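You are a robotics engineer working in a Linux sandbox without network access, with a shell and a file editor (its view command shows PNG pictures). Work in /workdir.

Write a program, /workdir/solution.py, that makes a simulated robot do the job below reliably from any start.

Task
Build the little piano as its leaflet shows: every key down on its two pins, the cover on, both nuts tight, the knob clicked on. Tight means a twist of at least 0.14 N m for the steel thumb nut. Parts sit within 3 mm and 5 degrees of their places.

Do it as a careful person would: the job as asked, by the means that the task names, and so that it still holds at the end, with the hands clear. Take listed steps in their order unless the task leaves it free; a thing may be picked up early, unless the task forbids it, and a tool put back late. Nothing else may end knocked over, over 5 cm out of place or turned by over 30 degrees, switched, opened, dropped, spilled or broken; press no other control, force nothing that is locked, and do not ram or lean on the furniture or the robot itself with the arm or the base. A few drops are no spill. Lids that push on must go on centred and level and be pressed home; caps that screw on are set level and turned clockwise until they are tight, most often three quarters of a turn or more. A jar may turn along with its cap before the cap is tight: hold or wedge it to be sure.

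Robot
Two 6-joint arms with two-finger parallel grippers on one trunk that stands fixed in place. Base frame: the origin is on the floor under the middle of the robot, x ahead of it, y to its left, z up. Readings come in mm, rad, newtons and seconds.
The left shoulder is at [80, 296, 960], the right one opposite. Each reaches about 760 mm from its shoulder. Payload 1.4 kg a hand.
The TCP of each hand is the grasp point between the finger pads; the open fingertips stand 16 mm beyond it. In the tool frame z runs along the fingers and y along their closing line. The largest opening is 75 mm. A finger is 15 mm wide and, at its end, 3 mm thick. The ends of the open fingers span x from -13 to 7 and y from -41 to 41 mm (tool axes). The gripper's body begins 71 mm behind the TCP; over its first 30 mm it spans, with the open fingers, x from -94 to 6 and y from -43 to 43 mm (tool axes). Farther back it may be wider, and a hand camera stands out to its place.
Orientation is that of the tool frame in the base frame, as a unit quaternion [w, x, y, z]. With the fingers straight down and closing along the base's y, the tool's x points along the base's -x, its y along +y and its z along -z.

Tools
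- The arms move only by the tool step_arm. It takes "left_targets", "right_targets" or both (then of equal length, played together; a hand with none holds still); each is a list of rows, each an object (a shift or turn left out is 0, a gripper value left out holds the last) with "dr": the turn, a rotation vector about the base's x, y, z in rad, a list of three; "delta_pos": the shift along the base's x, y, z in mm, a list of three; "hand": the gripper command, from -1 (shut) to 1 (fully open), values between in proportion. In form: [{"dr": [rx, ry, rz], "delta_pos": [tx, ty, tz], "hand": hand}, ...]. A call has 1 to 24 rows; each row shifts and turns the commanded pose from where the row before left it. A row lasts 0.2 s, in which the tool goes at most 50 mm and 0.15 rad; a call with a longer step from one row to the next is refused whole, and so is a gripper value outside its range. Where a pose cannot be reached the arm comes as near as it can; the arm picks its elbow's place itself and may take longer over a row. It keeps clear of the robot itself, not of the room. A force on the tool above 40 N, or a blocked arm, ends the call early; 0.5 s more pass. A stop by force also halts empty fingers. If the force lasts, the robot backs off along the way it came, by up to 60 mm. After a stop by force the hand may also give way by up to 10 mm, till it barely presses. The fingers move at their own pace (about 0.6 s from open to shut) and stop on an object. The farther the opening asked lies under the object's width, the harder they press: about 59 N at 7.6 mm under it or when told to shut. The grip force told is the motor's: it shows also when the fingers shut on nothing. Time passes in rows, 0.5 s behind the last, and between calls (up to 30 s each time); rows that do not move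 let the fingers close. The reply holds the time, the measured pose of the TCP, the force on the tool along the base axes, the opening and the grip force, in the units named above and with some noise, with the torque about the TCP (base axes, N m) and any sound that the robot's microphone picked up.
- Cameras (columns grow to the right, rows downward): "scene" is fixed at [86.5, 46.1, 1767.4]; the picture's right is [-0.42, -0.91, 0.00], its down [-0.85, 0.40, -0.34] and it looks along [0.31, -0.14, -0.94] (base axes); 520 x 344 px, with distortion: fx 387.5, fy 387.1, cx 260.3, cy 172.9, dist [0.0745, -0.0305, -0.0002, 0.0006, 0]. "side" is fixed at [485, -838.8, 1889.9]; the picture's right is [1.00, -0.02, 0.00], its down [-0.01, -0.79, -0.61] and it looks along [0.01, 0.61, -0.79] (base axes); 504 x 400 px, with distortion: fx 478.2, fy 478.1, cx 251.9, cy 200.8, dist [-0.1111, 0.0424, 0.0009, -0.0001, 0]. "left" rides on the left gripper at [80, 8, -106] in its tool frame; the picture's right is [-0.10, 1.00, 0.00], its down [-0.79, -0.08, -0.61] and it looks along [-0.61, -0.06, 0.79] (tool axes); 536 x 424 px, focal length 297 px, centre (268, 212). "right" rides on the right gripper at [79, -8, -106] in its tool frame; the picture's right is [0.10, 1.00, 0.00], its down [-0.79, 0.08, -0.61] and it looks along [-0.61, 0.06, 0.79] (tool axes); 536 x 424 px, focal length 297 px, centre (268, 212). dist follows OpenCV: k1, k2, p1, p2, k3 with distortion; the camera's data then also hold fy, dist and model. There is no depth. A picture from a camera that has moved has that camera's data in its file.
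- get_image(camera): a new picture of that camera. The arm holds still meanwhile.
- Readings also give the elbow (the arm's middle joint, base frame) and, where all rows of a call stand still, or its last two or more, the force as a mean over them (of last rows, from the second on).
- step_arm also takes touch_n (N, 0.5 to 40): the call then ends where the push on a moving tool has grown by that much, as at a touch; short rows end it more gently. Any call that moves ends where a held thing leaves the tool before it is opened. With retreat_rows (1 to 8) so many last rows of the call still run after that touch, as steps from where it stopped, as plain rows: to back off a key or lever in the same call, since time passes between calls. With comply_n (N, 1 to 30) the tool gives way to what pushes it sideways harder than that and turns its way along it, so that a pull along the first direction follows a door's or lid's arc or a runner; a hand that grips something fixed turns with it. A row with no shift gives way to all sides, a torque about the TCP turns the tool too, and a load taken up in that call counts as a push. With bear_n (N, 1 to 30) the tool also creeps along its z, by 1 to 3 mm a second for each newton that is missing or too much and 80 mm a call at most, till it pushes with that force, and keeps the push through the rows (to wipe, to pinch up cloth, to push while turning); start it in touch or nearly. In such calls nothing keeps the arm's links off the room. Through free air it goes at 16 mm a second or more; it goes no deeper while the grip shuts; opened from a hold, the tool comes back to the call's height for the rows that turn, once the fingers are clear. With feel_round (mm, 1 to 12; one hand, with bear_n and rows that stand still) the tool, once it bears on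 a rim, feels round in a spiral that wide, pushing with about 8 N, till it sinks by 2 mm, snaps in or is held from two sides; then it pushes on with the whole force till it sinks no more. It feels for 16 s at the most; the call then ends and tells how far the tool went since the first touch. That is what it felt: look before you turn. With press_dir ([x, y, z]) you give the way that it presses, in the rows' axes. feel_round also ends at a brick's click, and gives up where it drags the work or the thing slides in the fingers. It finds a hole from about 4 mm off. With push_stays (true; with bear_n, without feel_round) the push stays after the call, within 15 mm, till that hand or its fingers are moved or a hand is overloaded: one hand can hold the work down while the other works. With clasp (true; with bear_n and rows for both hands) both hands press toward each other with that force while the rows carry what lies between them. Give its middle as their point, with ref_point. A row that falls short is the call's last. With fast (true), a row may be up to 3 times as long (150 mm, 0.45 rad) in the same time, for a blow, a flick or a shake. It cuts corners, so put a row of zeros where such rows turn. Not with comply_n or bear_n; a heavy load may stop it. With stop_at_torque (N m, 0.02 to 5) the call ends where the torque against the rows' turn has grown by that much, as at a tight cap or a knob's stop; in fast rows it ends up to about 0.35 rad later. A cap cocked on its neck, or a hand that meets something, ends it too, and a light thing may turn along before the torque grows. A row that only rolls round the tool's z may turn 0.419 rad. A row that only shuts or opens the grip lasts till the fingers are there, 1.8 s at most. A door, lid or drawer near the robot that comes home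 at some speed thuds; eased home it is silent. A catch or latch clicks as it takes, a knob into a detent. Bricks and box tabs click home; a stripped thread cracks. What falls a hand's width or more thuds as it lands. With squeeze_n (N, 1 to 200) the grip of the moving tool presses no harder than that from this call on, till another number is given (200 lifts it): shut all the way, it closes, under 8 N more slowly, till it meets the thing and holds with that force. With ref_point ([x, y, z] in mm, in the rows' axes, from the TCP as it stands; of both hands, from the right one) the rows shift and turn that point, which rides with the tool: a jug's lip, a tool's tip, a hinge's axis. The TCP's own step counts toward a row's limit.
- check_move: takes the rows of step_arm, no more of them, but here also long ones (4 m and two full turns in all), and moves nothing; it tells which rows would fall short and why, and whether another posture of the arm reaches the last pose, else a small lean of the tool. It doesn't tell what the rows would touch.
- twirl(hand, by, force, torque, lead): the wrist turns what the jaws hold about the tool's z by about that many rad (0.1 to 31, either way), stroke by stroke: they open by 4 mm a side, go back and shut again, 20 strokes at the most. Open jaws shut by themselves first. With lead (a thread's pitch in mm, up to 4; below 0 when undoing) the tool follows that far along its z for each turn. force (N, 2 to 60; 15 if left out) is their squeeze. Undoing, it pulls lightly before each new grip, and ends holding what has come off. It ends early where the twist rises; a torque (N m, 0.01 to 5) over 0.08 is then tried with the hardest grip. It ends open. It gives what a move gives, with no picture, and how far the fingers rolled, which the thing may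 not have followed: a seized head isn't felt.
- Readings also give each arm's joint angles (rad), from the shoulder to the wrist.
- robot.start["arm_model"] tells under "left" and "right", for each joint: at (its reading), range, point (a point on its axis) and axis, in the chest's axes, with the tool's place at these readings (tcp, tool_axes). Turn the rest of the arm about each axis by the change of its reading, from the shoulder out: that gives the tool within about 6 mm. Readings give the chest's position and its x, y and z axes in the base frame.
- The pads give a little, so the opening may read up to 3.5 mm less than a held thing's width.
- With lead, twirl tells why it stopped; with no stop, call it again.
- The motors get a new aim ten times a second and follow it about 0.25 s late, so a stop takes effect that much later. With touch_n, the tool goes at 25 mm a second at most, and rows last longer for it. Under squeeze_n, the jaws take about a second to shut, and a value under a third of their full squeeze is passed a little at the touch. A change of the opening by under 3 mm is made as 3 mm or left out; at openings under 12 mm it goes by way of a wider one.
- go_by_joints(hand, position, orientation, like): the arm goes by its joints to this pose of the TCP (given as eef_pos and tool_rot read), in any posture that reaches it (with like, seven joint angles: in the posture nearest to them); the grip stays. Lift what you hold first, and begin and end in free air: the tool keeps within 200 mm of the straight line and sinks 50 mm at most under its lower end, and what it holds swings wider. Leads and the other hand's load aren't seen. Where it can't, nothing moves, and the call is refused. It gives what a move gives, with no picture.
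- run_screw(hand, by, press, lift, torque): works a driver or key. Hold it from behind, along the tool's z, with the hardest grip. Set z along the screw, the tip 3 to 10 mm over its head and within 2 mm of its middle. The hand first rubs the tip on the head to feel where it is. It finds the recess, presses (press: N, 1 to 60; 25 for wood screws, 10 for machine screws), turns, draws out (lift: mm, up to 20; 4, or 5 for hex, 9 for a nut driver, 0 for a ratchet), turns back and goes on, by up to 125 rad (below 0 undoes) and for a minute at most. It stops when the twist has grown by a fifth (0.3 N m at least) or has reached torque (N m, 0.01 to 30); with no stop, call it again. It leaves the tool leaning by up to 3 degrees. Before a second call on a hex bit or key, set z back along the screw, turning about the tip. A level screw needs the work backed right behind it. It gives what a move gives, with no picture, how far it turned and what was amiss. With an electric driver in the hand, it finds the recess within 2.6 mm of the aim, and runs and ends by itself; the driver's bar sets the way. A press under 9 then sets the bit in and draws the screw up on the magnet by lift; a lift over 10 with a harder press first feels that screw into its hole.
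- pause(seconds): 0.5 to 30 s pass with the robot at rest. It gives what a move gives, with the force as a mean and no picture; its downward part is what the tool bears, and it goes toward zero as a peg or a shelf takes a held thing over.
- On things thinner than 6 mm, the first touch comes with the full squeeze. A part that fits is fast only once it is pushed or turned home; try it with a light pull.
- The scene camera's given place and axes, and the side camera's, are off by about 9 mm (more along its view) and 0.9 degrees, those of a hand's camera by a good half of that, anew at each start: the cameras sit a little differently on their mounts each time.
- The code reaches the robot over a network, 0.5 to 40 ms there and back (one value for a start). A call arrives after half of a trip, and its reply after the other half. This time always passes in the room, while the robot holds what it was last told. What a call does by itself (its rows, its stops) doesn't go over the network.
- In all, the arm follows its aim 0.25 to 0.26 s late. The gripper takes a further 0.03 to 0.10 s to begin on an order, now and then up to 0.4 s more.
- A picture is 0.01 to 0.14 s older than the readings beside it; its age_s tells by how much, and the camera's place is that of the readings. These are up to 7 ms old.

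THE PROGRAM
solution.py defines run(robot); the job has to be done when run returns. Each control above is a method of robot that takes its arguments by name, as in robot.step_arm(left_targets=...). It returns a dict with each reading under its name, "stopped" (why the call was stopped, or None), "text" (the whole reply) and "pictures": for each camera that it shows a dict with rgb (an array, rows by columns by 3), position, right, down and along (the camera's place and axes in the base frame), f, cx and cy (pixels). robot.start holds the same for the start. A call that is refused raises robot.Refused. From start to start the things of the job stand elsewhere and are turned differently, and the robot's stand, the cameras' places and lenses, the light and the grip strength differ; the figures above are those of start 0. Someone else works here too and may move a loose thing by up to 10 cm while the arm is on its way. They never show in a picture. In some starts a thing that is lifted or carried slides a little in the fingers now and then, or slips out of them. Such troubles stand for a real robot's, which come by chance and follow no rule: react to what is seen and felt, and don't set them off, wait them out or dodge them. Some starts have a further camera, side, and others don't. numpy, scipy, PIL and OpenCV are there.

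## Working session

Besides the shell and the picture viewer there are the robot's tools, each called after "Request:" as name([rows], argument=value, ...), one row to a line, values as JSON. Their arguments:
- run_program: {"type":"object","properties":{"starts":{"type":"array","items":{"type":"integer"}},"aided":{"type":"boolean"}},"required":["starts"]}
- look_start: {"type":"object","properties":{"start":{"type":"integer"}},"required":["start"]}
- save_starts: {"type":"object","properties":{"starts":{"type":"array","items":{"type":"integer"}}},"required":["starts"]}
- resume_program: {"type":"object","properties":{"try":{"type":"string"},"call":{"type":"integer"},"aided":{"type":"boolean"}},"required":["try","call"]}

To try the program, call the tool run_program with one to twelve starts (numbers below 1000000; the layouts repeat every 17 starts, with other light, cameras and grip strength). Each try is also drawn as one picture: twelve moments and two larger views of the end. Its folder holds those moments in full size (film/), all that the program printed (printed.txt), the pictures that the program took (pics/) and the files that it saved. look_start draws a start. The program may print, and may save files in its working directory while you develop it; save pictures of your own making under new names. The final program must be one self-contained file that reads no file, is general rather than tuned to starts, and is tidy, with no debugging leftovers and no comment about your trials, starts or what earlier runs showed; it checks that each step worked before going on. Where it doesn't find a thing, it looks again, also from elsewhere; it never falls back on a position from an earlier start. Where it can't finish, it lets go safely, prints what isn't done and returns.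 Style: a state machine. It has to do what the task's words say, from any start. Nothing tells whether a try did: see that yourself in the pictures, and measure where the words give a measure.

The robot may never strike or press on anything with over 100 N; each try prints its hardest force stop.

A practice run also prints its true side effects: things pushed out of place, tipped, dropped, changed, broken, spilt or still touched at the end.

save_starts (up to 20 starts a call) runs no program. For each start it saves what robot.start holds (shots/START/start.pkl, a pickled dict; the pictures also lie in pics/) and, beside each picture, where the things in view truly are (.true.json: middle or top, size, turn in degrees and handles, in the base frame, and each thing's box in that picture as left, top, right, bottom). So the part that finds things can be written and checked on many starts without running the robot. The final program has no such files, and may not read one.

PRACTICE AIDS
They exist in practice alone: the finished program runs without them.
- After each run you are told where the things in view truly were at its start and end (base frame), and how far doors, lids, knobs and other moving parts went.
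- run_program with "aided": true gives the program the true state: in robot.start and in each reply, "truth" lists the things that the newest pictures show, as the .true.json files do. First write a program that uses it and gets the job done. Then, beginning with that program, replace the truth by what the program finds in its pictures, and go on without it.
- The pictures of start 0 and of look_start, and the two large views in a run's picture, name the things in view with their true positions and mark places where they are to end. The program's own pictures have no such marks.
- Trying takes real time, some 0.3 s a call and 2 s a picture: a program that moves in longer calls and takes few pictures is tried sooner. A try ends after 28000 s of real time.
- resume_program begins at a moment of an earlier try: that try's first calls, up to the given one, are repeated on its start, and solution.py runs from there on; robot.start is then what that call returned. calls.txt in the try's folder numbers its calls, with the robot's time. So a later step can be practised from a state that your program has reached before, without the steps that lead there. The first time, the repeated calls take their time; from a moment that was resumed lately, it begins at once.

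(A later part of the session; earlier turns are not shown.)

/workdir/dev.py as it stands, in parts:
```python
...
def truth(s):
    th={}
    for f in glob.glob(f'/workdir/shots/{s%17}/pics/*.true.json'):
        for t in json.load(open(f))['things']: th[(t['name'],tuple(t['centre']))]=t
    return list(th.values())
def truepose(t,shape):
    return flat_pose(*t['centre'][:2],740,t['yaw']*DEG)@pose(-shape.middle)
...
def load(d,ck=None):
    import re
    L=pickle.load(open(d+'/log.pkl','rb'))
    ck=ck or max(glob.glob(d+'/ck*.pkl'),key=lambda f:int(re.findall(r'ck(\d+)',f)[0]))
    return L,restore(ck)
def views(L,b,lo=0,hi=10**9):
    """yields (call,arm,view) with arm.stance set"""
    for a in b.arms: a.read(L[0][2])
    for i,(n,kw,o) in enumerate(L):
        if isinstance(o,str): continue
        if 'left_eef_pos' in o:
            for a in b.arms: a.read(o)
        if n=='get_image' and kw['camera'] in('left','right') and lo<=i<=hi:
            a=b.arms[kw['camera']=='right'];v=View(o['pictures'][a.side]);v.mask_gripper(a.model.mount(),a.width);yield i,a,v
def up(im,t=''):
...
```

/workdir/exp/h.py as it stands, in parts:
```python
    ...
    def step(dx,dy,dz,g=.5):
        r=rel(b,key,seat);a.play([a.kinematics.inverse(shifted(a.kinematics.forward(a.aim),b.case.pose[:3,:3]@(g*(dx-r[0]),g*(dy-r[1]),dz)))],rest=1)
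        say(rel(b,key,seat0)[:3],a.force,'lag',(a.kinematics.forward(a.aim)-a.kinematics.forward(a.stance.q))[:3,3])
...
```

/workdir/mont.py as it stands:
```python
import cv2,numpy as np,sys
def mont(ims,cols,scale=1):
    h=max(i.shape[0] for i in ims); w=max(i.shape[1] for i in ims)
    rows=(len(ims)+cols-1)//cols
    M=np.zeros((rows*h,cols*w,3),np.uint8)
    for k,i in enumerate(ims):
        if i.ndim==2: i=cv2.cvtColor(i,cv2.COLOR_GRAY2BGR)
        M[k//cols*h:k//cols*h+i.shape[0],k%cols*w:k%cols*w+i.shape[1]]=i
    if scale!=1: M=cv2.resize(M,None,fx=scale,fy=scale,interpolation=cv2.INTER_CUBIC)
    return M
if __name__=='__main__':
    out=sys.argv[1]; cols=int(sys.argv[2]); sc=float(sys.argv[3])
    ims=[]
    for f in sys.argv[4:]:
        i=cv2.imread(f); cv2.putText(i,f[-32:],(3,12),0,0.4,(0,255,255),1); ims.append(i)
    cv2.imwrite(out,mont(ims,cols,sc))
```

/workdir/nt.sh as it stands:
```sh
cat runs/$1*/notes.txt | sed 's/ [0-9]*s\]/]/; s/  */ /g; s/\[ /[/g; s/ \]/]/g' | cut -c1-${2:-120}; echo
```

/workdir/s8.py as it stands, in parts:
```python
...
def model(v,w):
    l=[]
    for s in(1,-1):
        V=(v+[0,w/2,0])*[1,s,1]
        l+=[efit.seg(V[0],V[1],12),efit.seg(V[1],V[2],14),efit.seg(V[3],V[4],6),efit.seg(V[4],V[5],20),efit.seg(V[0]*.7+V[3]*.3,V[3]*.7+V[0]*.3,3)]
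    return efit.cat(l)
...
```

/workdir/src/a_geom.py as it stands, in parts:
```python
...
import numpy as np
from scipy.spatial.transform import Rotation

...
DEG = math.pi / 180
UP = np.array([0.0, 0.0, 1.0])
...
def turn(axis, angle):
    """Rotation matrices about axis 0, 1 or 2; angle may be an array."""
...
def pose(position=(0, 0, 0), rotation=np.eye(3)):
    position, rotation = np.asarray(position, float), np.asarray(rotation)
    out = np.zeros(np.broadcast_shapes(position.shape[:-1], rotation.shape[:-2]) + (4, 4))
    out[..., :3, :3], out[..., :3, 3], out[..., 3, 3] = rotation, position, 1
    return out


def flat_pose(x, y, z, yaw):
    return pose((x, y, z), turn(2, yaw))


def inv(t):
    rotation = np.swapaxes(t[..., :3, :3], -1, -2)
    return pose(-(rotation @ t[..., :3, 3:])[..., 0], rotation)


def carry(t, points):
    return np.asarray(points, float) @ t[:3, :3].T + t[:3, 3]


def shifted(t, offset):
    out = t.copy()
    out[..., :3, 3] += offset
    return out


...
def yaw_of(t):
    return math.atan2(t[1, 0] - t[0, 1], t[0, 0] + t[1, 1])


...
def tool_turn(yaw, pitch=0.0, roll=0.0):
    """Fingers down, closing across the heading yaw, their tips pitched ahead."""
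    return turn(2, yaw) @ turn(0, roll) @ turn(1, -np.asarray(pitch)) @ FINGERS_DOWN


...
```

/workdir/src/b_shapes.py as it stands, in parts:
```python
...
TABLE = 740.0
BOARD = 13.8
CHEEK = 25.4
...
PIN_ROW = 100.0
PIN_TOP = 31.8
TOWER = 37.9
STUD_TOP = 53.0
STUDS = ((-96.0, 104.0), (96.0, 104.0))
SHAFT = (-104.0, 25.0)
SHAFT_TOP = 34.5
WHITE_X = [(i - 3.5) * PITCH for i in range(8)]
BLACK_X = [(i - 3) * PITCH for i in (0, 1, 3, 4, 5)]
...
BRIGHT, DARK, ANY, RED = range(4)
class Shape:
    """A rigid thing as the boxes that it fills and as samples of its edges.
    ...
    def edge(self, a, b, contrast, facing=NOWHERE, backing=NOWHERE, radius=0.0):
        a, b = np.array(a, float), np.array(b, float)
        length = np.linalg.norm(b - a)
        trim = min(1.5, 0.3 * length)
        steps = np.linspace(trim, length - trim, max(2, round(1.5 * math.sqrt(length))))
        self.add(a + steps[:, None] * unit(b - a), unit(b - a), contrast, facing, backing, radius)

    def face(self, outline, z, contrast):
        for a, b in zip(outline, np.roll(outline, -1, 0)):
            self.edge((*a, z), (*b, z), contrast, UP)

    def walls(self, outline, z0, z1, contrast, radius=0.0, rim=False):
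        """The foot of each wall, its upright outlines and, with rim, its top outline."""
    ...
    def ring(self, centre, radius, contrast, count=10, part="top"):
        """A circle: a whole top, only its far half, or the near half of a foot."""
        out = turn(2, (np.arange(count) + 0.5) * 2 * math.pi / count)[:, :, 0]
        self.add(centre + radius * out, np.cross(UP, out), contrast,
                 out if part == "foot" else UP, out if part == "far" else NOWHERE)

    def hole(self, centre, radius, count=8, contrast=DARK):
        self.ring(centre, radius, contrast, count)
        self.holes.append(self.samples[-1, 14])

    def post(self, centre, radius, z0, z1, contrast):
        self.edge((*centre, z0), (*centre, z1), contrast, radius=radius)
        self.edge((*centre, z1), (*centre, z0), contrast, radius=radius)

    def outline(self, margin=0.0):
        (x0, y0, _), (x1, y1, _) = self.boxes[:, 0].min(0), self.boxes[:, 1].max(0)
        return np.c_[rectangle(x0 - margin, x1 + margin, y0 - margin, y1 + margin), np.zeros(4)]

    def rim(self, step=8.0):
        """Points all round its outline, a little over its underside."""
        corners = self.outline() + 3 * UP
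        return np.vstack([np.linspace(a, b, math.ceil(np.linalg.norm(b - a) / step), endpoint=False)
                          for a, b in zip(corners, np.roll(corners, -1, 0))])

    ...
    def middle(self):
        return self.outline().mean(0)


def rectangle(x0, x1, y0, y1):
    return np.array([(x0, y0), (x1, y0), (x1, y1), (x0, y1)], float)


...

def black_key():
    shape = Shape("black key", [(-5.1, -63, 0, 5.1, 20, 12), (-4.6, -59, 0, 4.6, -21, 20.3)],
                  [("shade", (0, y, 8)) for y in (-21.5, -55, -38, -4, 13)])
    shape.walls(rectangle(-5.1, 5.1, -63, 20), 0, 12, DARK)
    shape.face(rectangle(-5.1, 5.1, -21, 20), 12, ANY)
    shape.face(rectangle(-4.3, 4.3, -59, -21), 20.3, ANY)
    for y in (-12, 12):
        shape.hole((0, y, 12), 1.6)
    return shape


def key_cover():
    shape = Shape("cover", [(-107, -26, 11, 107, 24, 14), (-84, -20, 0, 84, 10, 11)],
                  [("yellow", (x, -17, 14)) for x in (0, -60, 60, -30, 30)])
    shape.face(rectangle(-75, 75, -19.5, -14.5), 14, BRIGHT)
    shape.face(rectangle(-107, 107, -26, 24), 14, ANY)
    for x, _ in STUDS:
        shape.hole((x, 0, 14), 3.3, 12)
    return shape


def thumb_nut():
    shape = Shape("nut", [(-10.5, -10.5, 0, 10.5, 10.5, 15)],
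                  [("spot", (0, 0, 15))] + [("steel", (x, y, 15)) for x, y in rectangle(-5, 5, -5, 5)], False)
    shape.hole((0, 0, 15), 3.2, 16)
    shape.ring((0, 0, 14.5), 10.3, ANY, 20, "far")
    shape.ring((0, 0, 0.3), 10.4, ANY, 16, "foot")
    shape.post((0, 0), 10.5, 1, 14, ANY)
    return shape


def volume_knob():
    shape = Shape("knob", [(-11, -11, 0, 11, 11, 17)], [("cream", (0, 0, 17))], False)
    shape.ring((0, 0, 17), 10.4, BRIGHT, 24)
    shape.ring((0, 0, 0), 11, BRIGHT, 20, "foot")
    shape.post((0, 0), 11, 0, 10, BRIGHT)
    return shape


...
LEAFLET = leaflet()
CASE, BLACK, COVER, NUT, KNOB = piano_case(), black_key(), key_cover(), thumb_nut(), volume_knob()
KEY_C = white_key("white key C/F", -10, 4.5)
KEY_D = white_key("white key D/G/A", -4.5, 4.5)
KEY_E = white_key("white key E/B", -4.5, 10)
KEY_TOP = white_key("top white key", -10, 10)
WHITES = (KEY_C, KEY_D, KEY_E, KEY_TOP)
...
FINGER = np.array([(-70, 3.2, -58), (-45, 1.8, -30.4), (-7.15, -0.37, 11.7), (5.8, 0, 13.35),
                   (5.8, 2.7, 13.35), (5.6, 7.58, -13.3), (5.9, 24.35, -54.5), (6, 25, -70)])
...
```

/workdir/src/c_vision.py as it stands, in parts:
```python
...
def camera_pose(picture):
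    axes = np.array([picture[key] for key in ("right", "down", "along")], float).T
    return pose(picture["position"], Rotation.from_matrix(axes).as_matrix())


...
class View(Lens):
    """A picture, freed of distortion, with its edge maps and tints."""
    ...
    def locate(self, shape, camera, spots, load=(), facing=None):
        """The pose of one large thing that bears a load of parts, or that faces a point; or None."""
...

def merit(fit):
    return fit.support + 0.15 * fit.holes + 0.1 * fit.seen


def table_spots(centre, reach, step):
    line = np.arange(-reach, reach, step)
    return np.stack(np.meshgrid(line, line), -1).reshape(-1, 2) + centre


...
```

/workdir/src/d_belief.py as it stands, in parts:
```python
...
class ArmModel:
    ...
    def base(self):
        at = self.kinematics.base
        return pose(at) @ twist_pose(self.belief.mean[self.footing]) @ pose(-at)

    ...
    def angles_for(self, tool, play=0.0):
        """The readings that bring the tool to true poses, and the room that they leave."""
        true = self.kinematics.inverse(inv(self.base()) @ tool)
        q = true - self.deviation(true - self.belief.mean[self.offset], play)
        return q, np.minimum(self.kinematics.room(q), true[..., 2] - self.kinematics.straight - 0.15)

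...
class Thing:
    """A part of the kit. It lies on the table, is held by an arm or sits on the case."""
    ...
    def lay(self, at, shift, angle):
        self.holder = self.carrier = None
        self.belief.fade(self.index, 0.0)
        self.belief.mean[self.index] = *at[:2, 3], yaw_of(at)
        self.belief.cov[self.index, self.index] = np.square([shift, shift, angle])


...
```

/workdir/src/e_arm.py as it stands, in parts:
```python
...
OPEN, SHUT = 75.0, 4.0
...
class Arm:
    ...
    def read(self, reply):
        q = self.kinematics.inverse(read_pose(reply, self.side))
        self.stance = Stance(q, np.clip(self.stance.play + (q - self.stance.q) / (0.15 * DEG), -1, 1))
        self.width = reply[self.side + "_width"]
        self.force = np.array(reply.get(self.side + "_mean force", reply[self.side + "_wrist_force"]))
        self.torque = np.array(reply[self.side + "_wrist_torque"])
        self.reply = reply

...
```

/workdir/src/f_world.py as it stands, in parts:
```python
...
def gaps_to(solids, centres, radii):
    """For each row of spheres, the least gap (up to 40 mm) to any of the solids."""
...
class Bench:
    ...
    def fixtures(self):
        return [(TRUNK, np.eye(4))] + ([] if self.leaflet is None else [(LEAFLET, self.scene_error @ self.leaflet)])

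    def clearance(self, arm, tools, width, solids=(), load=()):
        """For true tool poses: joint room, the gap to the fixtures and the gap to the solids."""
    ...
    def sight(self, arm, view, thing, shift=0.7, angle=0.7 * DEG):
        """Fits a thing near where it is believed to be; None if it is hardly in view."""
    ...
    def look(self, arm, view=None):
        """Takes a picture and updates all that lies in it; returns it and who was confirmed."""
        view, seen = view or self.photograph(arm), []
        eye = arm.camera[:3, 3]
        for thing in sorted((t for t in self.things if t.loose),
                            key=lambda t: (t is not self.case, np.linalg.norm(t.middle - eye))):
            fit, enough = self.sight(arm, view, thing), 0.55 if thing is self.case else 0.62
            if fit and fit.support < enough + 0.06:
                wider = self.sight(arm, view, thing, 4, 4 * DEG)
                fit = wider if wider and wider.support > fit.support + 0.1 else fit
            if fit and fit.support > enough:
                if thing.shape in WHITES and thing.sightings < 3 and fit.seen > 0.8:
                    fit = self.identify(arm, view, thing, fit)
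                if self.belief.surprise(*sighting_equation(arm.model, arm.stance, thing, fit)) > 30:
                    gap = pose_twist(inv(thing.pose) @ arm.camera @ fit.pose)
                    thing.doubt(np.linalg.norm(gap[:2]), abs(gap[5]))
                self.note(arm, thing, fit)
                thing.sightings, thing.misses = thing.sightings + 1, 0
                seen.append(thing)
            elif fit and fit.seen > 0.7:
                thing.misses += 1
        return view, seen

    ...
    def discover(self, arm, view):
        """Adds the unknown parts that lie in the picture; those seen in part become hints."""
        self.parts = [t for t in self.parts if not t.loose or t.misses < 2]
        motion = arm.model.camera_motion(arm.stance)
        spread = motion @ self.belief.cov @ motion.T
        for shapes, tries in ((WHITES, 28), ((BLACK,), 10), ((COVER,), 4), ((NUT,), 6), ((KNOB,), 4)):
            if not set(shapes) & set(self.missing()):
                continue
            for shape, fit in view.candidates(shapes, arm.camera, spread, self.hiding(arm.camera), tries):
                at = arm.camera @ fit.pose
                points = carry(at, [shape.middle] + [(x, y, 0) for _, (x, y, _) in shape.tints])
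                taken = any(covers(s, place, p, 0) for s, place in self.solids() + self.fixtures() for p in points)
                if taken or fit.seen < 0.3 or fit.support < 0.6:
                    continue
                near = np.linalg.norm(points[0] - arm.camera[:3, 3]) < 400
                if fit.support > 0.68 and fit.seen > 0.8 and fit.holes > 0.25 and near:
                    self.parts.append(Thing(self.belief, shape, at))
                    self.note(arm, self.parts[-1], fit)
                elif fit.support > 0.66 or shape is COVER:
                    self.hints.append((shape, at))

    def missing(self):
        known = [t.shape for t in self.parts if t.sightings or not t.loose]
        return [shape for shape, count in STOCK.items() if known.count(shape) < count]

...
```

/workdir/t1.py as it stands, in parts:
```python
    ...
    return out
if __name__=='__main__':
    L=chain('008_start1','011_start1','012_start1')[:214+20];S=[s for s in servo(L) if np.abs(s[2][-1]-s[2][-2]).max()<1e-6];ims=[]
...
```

View /workdir/v/a.png

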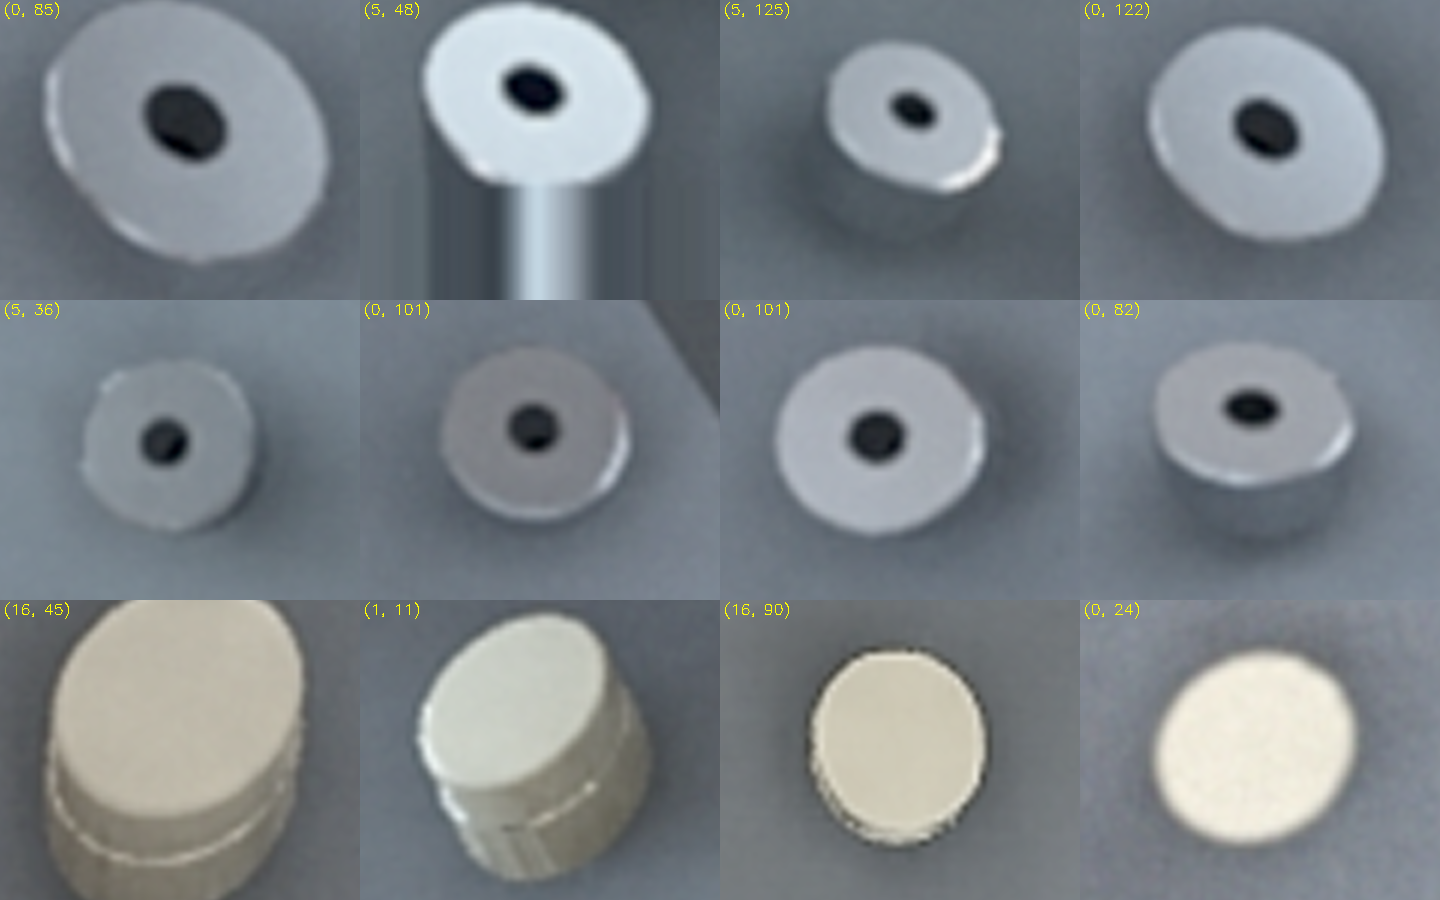

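View /workdir/v/b.png

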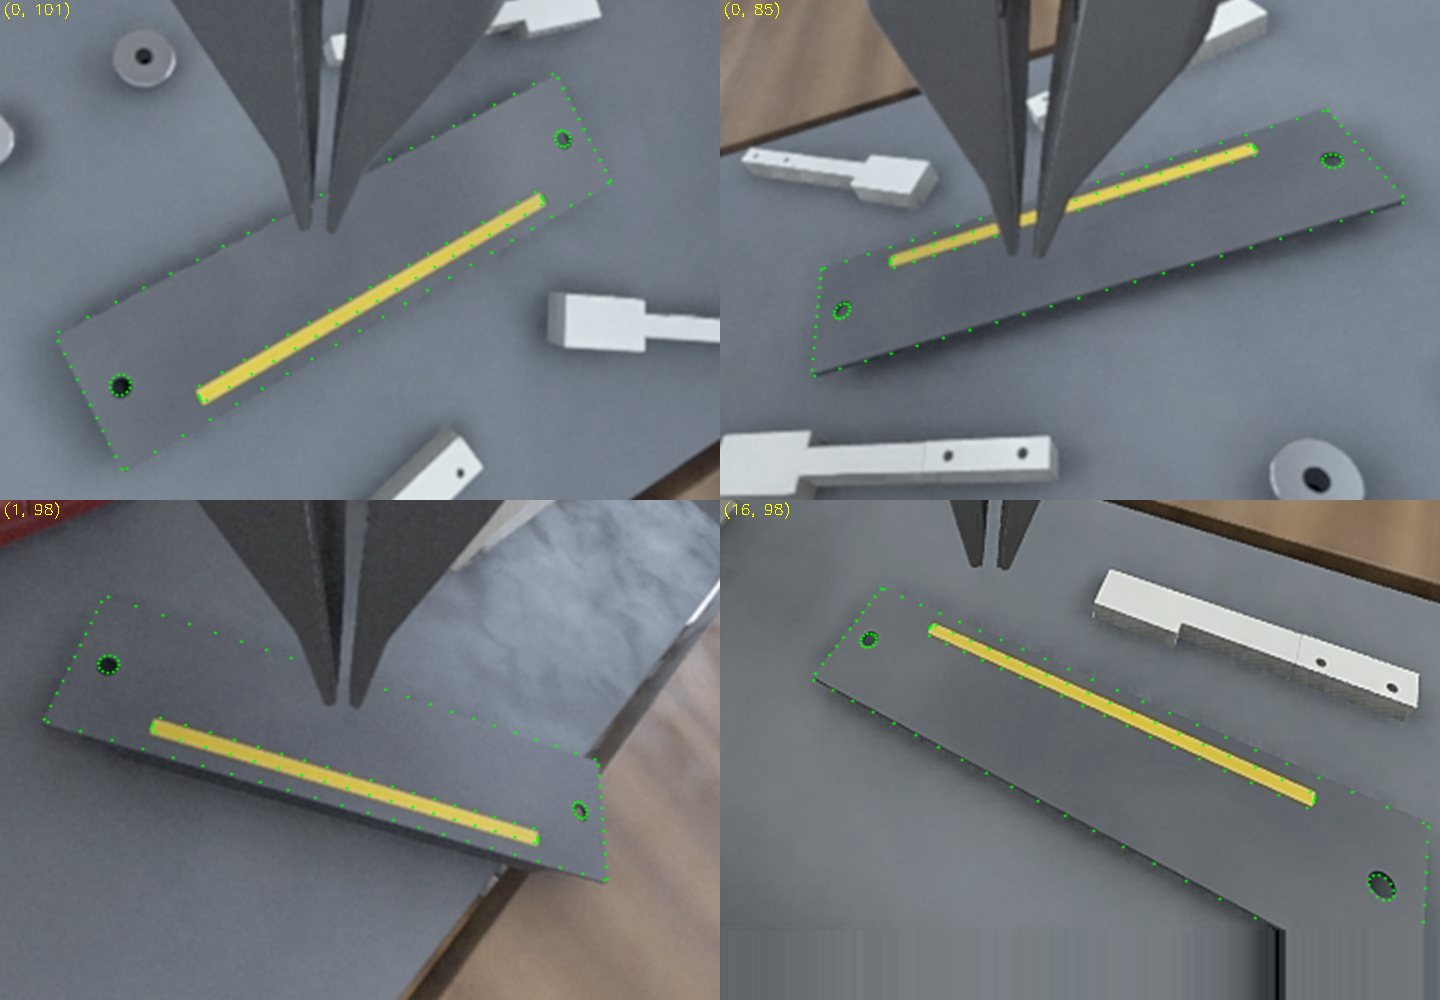

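```bash
cd /workdir && python - <<'EOF'
s=open('src/b_shapes.py').read()
a=s.index('def black_key');b=s.index('def volume_knob')
s=s[:a]+'''def black_key():
    shape = Shape("black key", [(-5.1, -63, 0, 5.1, 20, 12), (-4.5, -59, 0, 4.5, -23.7, 20.6)],
                  [("shade", (0, y, 8)) for y in (-21.5, -55, -38, -4, 13)])
    shape.walls(rectangle(-5.1, 5.1, -62.8, 20), 0, 12, DARK)
    for a, b in itertools.pairwise([(5.3, -23), (5.3, 20.1), (-5.3, 20.1), (-5.3, -23)]):
        shape.edge((*a, 12), (*b, 12), ANY, UP)
    shape.face(rectangle(-4.3, 4.3, -58.4, -24.1), 20.6, ANY)
    for y in (-12, 12):
        shape.hole((0, y, 12.1), 1.55, 12)
    return shape


def key_cover():
    shape = Shape("cover", [(-107, -25, 11, 107, 25, 14), (-84, -20, 0, 84, 10, 11)],
                  [("yellow", (x, -16, 14)) for x in (0, -60, 60, -30, 30)])
    shape.face(rectangle(-75, 75, -18.7, -13.3), 14.2, BRIGHT)
    shape.face(rectangle(-107, 107, -25, 25), 13.85, ANY)
    for x, _ in STUDS:
        shape.hole((x, 0, 13.9), 3.3, 12)
    return shape


def thumb_nut():
    shape = Shape("nut", [(-10.5, -10.5, 0, 10.5, 10.5, 15)],
                  [("spot", (0, 0, 15))] + [("steel", (x, y, 15)) for x, y in rectangle(-5, 5, -5, 5)], False)
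    shape.hole((0, 0, 15), 2.8, 16)
    shape.ring((0, 0, 14.5), 10.2, ANY, 20, "far")
    shape.ring((0, 0, 0.3), 10.4, ANY, 16, "foot")
    shape.post((0, 0), 10.3, 1, 14, ANY)
    return shape


'''+s[b:]
s=s.replace('shape.ring((0, 0, 17), 10.4, BRIGHT, 24)','shape.ring((0, 0, 17), 10.65, BRIGHT, 24)')
open('src/b_shapes.py','w').write(s)
s=open('src/f_world.py').read()
s=s.replace('''            fit, enough = self.sight(arm, view, thing), 0.55 if thing is self.case else 0.62
            if fit and fit.support < enough + 0.06:
                wider = self.sight(arm, view, thing, 4, 4 * DEG)
                fit = wider if wider and wider.support > fit.support + 0.1 else fit
            if fit and fit.support > enough:''','''            fit, enough = self.sight(arm, view, thing), 0.55 if thing is self.case else 0.62
            if fit and trust(fit) < enough + 0.06:
                wider = self.sight(arm, view, thing, 4, 4 * DEG)
                fit = wider if wider and trust(wider) > trust(fit) + 0.1 else fit
            if fit and trust(fit) > enough:''')
s=s.replace('if taken or fit.seen < 0.3 or fit.support < 0.6:','if taken or fit.seen < 0.3 or trust(fit) < 0.6:').replace('if fit.support > 0.68 and fit.seen > 0.8','if trust(fit) > 0.68 and fit.seen > 0.8').replace('elif fit.support > 0.66 or shape is COVER','elif trust(fit) > 0.66 or shape is COVER')
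open('src/f_world.py','w').write(s)
s=open('src/c_vision.py').read()
s=s.replace('''def merit(fit):''','''def trust(fit):
    """The share of edges that were met; clear holes make up for faint edges."""
    return fit.support + 0.4 * max(fit.holes - max(fit.support, 0.6), 0)


def merit(fit):''')
open('src/c_vision.py','w').write(s)
EOF
python --version; cat > t2.py <<'EOF'
from dev import *
for s in (0,1,5,16):
    L,b=load(f'runs/014_start{s}');b.parts=[];b.hints=[];out=[]
    for i,a,v in views(L,b,36):
        n=len(b.parts);b.look(a,v);b.discover(a,v);out.append(f'{i}:{len(b.parts)}')
        if not b.missing(): break
    print(s,' '.join(out),[x.name for x in b.missing()],[(t.shape.name,t.middle[:2].round()) for t in b.parts if not t.sightings])
EOF
python t2.py; ./nt.sh 013 200 | grep -A6 "shut 2" | tail -8; grep -n "drag" runs/013*/notes.txt | cut -c1-200
```

```text
Python 3.13.15
0 37:0 40:4 42:4 44:4 47:5 51:7 54:7 59:9 61:9 64:10 67:14 69:14 71:15 73:15 76:15 80:15 82:17 85:17 87:17 92:17 97:17 101:17 106:17 109:17 112:17 [] []
1 38:1 41:3 44:4 48:4 51:5 56:9 58:12 60:12 63:12 67:15 71:15 75:15 78:16 80:16 84:17 87:17 92:17 94:17 98:17 100:17 105:17 [] []
5 36:3 39:5 41:5 43:6 45:6 48:7 53:7 55:8 57:10 60:10 63:11 65:13 67:14 71:15 76:15 79:15 81:16 84:16 88:16 93:16 95:17 97:17 100:17 [] []
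16 36:5 39:7 42:8 45:9 49:9 51:9 54:10 57:10 59:10 62:10 64:10 67:12 69:13 72:13 75:15 77:15 80:16 83:16 86:16 90:16 94:17 96:17 98:17 100:17 102:17 104:17 [] []
[49] shut 22.7 [3. 1.44 1.14]
[51] drag [4.1 1.7 0.4] [-0.26 0.13 -0.07] [445.46 -56. 735.71] -88.59 3.03
[52] drag [6. 2.7 -0.1] [-0.21 0.11 -0.3] [435.75 -58.4 733.66] -90.03 4.41
[53] drag [4.5 1.3 0.2] [-0.21 -0.08 -0.42] [419.73 -64.27 732.43] -90.44 5.09
[54] drag [5.3 1.1 0.4] [-0.01 -0.11 -0.27] [400.76 -70.41 732.09] -90.84 5.21
[57] case [401.6 -70.81 740.] -91.78
[57] T red piano case [464.0, -71.0, 766.0] -93.0 [230.0, 134.0, 53.0]
31:[51 90s] drag [4.1 1.7 0.4] [-0.26  0.13 -0.07] [445.46 -56.   735.71] -88.59 3.03
32:[52 98s] drag [ 6.   2.7 -0.1] [-0.21  0.11 -0.3 ] [435.75 -58.4  733.66] -90.03 4.41
33:[53 107s] drag [4.5 1.3 0.2] [-0.21 -0.08 -0.42] [419.73 -64.27 732.43] -90.44 5.09
34:[54 117s] drag [5.3 1.1 0.4] [-0.01 -0.11 -0.27] [400.76 -70.41 732.09] -90.84 5.21
```

```bash
cd /workdir && cat > src/g_plan.py <<'EOF'


# --------------------------------------------------------------------------
# The leaflet's steps, the ways to hold each part, and which of them will do
# --------------------------------------------------------------------------
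# A part meets its pins, stud or shaft `catch` mm over its seat and is let go `drop` mm over it.
Step = namedtuple("Step", "shape seat catch drop")
STEPS = (
    [Step(shape, pose((x, PIN_ROW, BOARD)), PIN_TOP - BOARD, 9.0)
     for shape, x in zip((KEY_C, KEY_D, KEY_E, KEY_C, KEY_D, KEY_D, KEY_E, KEY_TOP), WHITE_X)]
    + [Step(BLACK, pose((x, PIN_ROW, BOARD)), PIN_TOP - BOARD, 8.0) for x in BLACK_X]
    + [Step(COVER, pose((0, STUDS[0][1], TOWER - 11)), STUD_TOP - TOWER, 5.0)]
    + [Step(NUT, pose((*stud, TOWER + 3)), STUD_TOP - TOWER - 3, 0.0) for stud in STUDS]
    + [Step(KNOB, pose((*SHAFT, CHEEK + 1)), SHAFT_TOP - CHEEK - 1, 0.0)])

GRIP = np.dtype([("pose", float, (4, 4)), ("width", float), ("cost", float), ("exact", bool)])
PITCHES = {-15: 0.6, 0: 0.2, 12: 0.0, 24: 0.1, 35: 0.5, 45: 1.5}
ALONG_X, ALONG_Y = (0, 180), (90, -90)
PLAY_TO_PICK, PLAY_TO_SEAT = 14.0, 7.0


def grips_at(place, width, headings, cost=0.0, pitches=PITCHES, exact=40):
    """Grips with the fingertips at a place; up to the pitch `exact` they serve to seat the part."""
    grips = []
    for heading, (pitch, dislike) in itertools.product(headings, pitches.items()):
        rotation = tool_turn(heading * DEG, pitch * DEG)
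        lowest = (FINGER[2:4] * (1, 0, 1) @ rotation[2]).min()
        pad = rotation @ (0, 0, 9) * (1, 1, 0)
        grips.append((pose(place - pad - lowest * UP, rotation), width, cost + dislike, abs(pitch) <= exact))
    return np.array(grips, GRIP)


def white_grips(shape):
    left, right = shape.boxes[1, :, 0]
    return [grips_at(((left + right) / 2, -42, 5), right - left, ALONG_Y),
            grips_at((0, -84, 5), 20, ALONG_Y, 0.7)]


GRIPS = {shape: np.concatenate(grips) for shape, grips in {
    **{shape: white_grips(shape) for shape in WHITES},
    BLACK: [grips_at((0, -38, 6), 10.2, ALONG_Y), grips_at((0, -54, 6), 10.2, ALONG_Y, 0.5),
            grips_at((0, 10, 4), 10.2, ALONG_Y, 0.5, exact=-1)],
    COVER: [grips_at((x, 0, 6), 50, ALONG_X, abs(x) / 80, exact=40 if abs(x) < 70 else -1)
            for x in (-95, -62, -21, 10, 62, 95)],
    NUT: [grips_at((0, 0, 4), 20.6, [0], pitches={0: 0, 15: 0.2, 30: 0.5, 45: 1.5}, exact=0)],
    KNOB: [grips_at((0, 0, 4), 22, [0], pitches={0: 0, 15: 0.2, 30: 0.5, 45: 1.5}, exact=15)],
    CASE: [grips_at((x, y, z), width, ALONG_Y, cost)
           for x, width in ((-103.6, 36.8), (96.6, 22.8)) for y, z, cost in ((88, 28.5, 0), (6, 15, 0))]
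    + [grips_at((x, 103, 28.5), 50, ALONG_X, 0.3) for x in (-110, 96)]
    + [grips_at((x, 125.35, 28), 5.3, ALONG_X, 0.5) for x in (-60, 60)]
    + [grips_at((*stud, 44), 20.6, ALONG_Y, 3.0) for stud in STUDS],
}.items()}

# A way to hold a thing: the tool's pose in the thing's frame, with the width held.
Hold = namedtuple("Hold", "arm pose width")


class Planner:
    def __init__(self, bench):
        self.bench, self.arms = bench, bench.arms
        corners = np.vstack([carry(t.pose, t.shape.outline(5)) for t in bench.things])
        self.area = ConvexHull(corners[:, :2]).equations

    @staticmethod
    def tools(arm, shape, at):
        """Tool poses by pose, grip and, for a round thing, by how it is taken to be turned."""
        at = np.reshape(at, (-1, 1, 4, 4))
        if not shape.turns:
            heading = np.arctan2(*(at[:, 0, :2, 3] - arm.kinematics.base[:2]).T[::-1])
            at = pose(at[..., :3, 3], turn(2, heading[:, None] + np.array([0, 40, -40, 80, -80]) * DEG))
        return at[:, None] @ GRIPS[shape]["pose"][:, None]

    @staticmethod
    def strain(arm, tools, least=0.05):
        """A cost for poses, and those over them, that leave the joints little room."""
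        room = np.minimum(*(arm.model.angles_for(shifted(tools, h * UP))[1] for h in (0, 40)))
        return np.where(room > least, 0.12 / np.maximum(room, least), np.inf)

    def costs(self, arm, shape, at, solids, play):
        """The cost of each grip on a thing among solids, and the tool pose for it."""
        tools, grips = self.tools(arm, shape, at)[0], GRIPS[shape]
        costs = self.strain(arm, tools)
        for width in np.unique(grips["width"]):
            which = np.isfinite(costs) & (grips["width"] == width)[:, None]
            if which.any():
                _, wide, near = self.bench.clearance(arm, tools[which], min(width + play, OPEN), solids)
                costs[which] += np.where((wide > 6) & (near > 0.7), 1 / np.maximum(near, 1) + 4 / np.maximum(wide, 6), np.inf)
        costs += 0.01 * np.arange(costs.shape[1])
        return costs.min(1) + grips["cost"], tools[np.arange(len(tools)), costs.argmin(1)]

    def pick_costs(self, arm, thing, at=None):
        solids = self.bench.solids([] if thing is self.bench.case else [thing])
        return self.costs(arm, thing.shape, thing.pose if at is None else at, solids, PLAY_TO_PICK)

    def seat_costs(self, arm, step, case=None):
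        case = self.bench.case.pose if case is None else case
        before = STEPS[:[s is step for s in STEPS].index(True)]
        solids = [(CASE, case)] + [(s.shape, case @ s.seat) for s in before]
        costs, tools = self.costs(arm, step.shape, case @ shifted(step.seat, step.drop * UP), solids, PLAY_TO_SEAT)
        return np.where(GRIPS[step.shape]["exact"], costs, np.inf), tools

    def can_seat(self, step, case=None):
        return any(np.isfinite(self.seat_costs(arm, step, case)[0]).any() for arm in self.arms)

    def direct(self, step, things):
        """The cheapest thing and hold that go straight to the seat, or None."""
        best = np.inf, None
        for arm in self.arms:
            seating = self.seat_costs(arm, step)[0]
            for thing in things if np.isfinite(seating).any() else ():
                costs, tools = self.pick_costs(arm, thing)
                k = np.argmin(costs + 2 * seating)
                if costs[k] + 2 * seating[k] < best[0]:
                    hold = Hold(arm, inv(thing.pose) @ tools[k], GRIPS[step.shape]["width"][k])
                    best = costs[k] + 2 * seating[k], (thing, hold)
        return best[1]

    def inside(self, shape, poses, margin=0.0):
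        """Which poses keep the shape on the patch of table where the kit lay."""
        corners = shape.outline() @ np.swapaxes(poses[:, :3, :3], 1, 2) + poses[:, None, :3, 3]
        return (corners[..., :2] @ self.area[:, :2].T + self.area[:, 2] < margin).all((1, 2))

    @staticmethod
    def gaps(shape, poses, solids):
        points = shape.rim(12) @ np.swapaxes(poses[:, :3, :3], 1, 2) + poses[:, None, :3, 3]
        inner = [gaps_to([(shape, np.eye(4))], carry(at, s.middle + UP) @ poses[:, None, :3, :3]
                         + inv(poses)[:, None, None, :3, 3][:, 0], np.zeros(1)) for s, at in ()]
        return np.min([gaps_to(solids, points, np.zeros(points.shape[1]))] + inner, axis=0)

    def ferry(self, thing, step=None, keep_off=()):
        """A hold and a free spot to which it takes the thing, from where it best goes on to its seat."""
        shape, rng = thing.shape, self.bench.rng
        middles = np.c_[rng.uniform((150, -550), (650, 550), (5000, 2)), np.full(5000, TABLE)]
        spots = pose(middles, turn(2, rng.uniform(-math.pi, math.pi, 5000))) @ pose(-shape.middle)
        spots = spots[self.inside(shape, spots)]
        gaps = self.gaps(shape, spots, self.bench.solids([thing]) + self.bench.fixtures() + list(keep_off))
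        spots, gaps = spots[gaps > 12][:500], gaps[gaps > 12][:500]
        picks = [self.pick_costs(arm, thing) for arm in self.arms]
        strains = [self.strain(arm, self.tools(arm, shape, spots), 0.12).min(2) for arm in self.arms]
        there = np.hstack([strain + costs for strain, (costs, _) in zip(strains, picks)])
        wanted = [self.seat_costs(arm, step)[0] if step else GRIPS[shape]["cost"] for arm in self.arms]
        onward = np.minimum(np.hstack([s + w for s, w in zip(strains, wanted)]).min(1, initial=np.inf), 20)
        ways = np.isfinite(np.hstack(strains)).mean(1)
        total = there.min(1, initial=np.inf) + onward - ways + 25 / gaps
        total += np.linalg.norm(spots[:, :3, 3] - thing.pose[:3, 3], axis=1) / 400
        for i in np.argsort(total)[:20]:
            for arm, (costs, tools) in zip(self.arms, picks) if np.isfinite(total[i]) else ():
                laying, lay_tools = self.pick_costs(arm, thing, spots[i])
                k = np.argmin(costs + laying)
                if np.isfinite(costs[k] + laying[k]):
                    hold = Hold(arm, inv(thing.pose) @ tools[k], GRIPS[shape]["width"][k])
                    return hold, lay_tools[k] @ inv(hold.pose)
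        return None
EOF
sed -i 's/^from scipy.spatial.transform/from scipy.spatial import ConvexHull\nfrom scipy.spatial.transform/' src/a_geom.py
cat > bed.py <<'EOF'
from dev import *
class Fake:
    def __init__(s,n): s.start=pickle.load(open(f'/workdir/shots/{n}/start.pkl','rb'))
LEAF={}
def make(n,seed=None):
    rng=np.random.default_rng(seed);b=Bench(Fake(n));T=truth(n);cf=f'/workdir/v/leaf{n}.pkl'
    tc=[t for t in T if 'case' in t['name']][0];b.case=Thing(b.belief,CASE,truepose(tc,CASE))
    if not os.path.exists(cf):
        p=b.robot.start['pictures']['scene'];v=View(p);pickle.dump(v.locate(LEAFLET,camera_pose(p),table_spots(b.case.pose[:2,3],420,8),(),b.case.pose[:3,3]),open(cf,'wb'))
    b.leaflet=pickle.load(open(cf,'rb'));W=[KEY_C,KEY_D,KEY_E,KEY_C,KEY_D,KEY_D,KEY_E,KEY_TOP]
    for t in T:
        s=W.pop(rng.integers(len(W))) if 'white piano' in t['name'] and W else {'black piano key':BLACK,'grey key cover':COVER,'steel thumb nut':NUT}.get(t['name'])
        if s: b.parts.append(Thing(b.belief,s,truepose(t,s)))
    for t in b.parts: t.sightings=1
    P=Planner(b)
    while b.missing():
        s=b.missing()[0];at=flat_pose(*rng.uniform((150,-550),(700,550)),TABLE,rng.uniform(0,6.3))
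        if P.inside(s,at[None])[0] and P.gaps(s,at[None],b.solids())[0]>25: b.parts.append(Thing(b.belief,s,at));b.parts[-1].sightings=1
    if seed is not None:
        for a in b.arms:
            for ix in (a.model.offset,a.model.footing): b.belief.mean[ix]=b.belief.first_sigma[ix]*rng.standard_normal(6)*.8
    return b,P
def draw(b,P,extra=(),t=''):
    im=np.full((400,560,3),255,np.uint8);f=lambda p:np.c_[280-p[:,1]*.4,390-p[:,0]*.4].astype(np.int32)
    for s,at in b.fixtures()[1:]: cv2.polylines(im,[f(carry(at,s.outline()))],True,(200,150,0))
    for x in b.things: cv2.polylines(im,[f(carry(x.pose,x.shape.outline()))],True,(0,0,255) if x is b.case else (0,0,0) if x.shape is BLACK else (0,140,0));cv2.circle(im,tuple(f(x.pose[None,:3,3])[0].tolist()),1,(0,0,0))
    for s,at in extra: cv2.polylines(im,[f(carry(at,s.outline()))],True,(255,0,255))
    for a in b.arms: cv2.circle(im,tuple(f(a.kinematics.base[None])[0].tolist()),int(490*.4),(200,200,200))
    cv2.putText(im,str(t),(3,14),0,.5,(0,0,0),1);return im
if __name__=='__main__':
    ims=[]
    for n in range(17):
        b,P=make(n);t0=time.time()
        seats=''.join('.LRB'[sum(np.isfinite(P.seat_costs(a,s)[0]).any()<<k for k,a in enumerate(b.arms))] for s in STEPS)
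        no=[t for t in b.things if not any(np.isfinite(P.pick_costs(a,t)[0]).any() for a in b.arms)]
        print(n,seats,b.case.middle[:2].round(),round(yaw_of(b.case.pose)/DEG),[(t.shape.name[:5],int(min(np.linalg.norm((t.middle-a.kinematics.base)[:2]) for a in b.arms))) for t in no],round(time.time()-t0,1))
        ims.append(cv2.resize(draw(b,P,[(t.shape,t.pose) for t in no],n),None,fx=.7,fy=.7,interpolation=cv2.INTER_AREA))
    cv2.imwrite('v/a.png',mont(ims,4))
EOF
python bed.py
```

```text
0 BBBBBBRRBBBBRLL.L [548. 106.] -46 [('white', 728)] 0.2
1 BBBBBBBRBBBBBB..B [508. -53.] -89 [('black', 577)] 0.2
2 BBRRRRRRBRRRRRRRB [ 463. -182.] -83 [('black', 186)] 0.2
3 BBBBBRRRLLL..LL.L [564. 114.] -44 [] 0.2
4 BBBBBBRRBBBBBLL.L [519.  86.] -49 [('nut', 713)] 0.2
5 BBBBBBBBLLBBBLL.L [534. 134.] -55 [('cover', 716)] 0.2
6 BRRRRRRRBRRRRL..B [559. -14.] -47 [('cover', 722)] 0.2
7 BBBBBBBBLLLLLLL.L [530. 151.] -45 [('white', 648), ('cover', 719)] 0.2
8 RRRRRBBBRRRBBB.B. [524.  -9.] 135 [] 0.2
9 LLLLLLLLLLLLLR... [602. 109.] -138 [('top w', 655), ('white', 685)] 0.1
10 RRRRRRRRRRRRRL..R [592. -64.] -37 [('white', 707)] 0.1
11 BBBBBBBRBBBBBLL.L [485.  98.] -45 [('cover', 714)] 0.2
12 ..RRRBBB.RRRBB.B. [548.  23.] 157 [('cover', 686)] 0.2
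13 LLLLLLLLLLLLLB.LL [519. 120.] -135 [('cover', 728)] 0.2
14 BBBBBRRRBBBRRLL.L [537.  55.] -48 [('cover', 733)] 0.2
15 BBBBBBBBBBBBBLL.L [514. 104.] -56 [] 0.2
16 RRRRRRRRRRRRRRRRR [ 480. -371.] -88 [] 0.2
```

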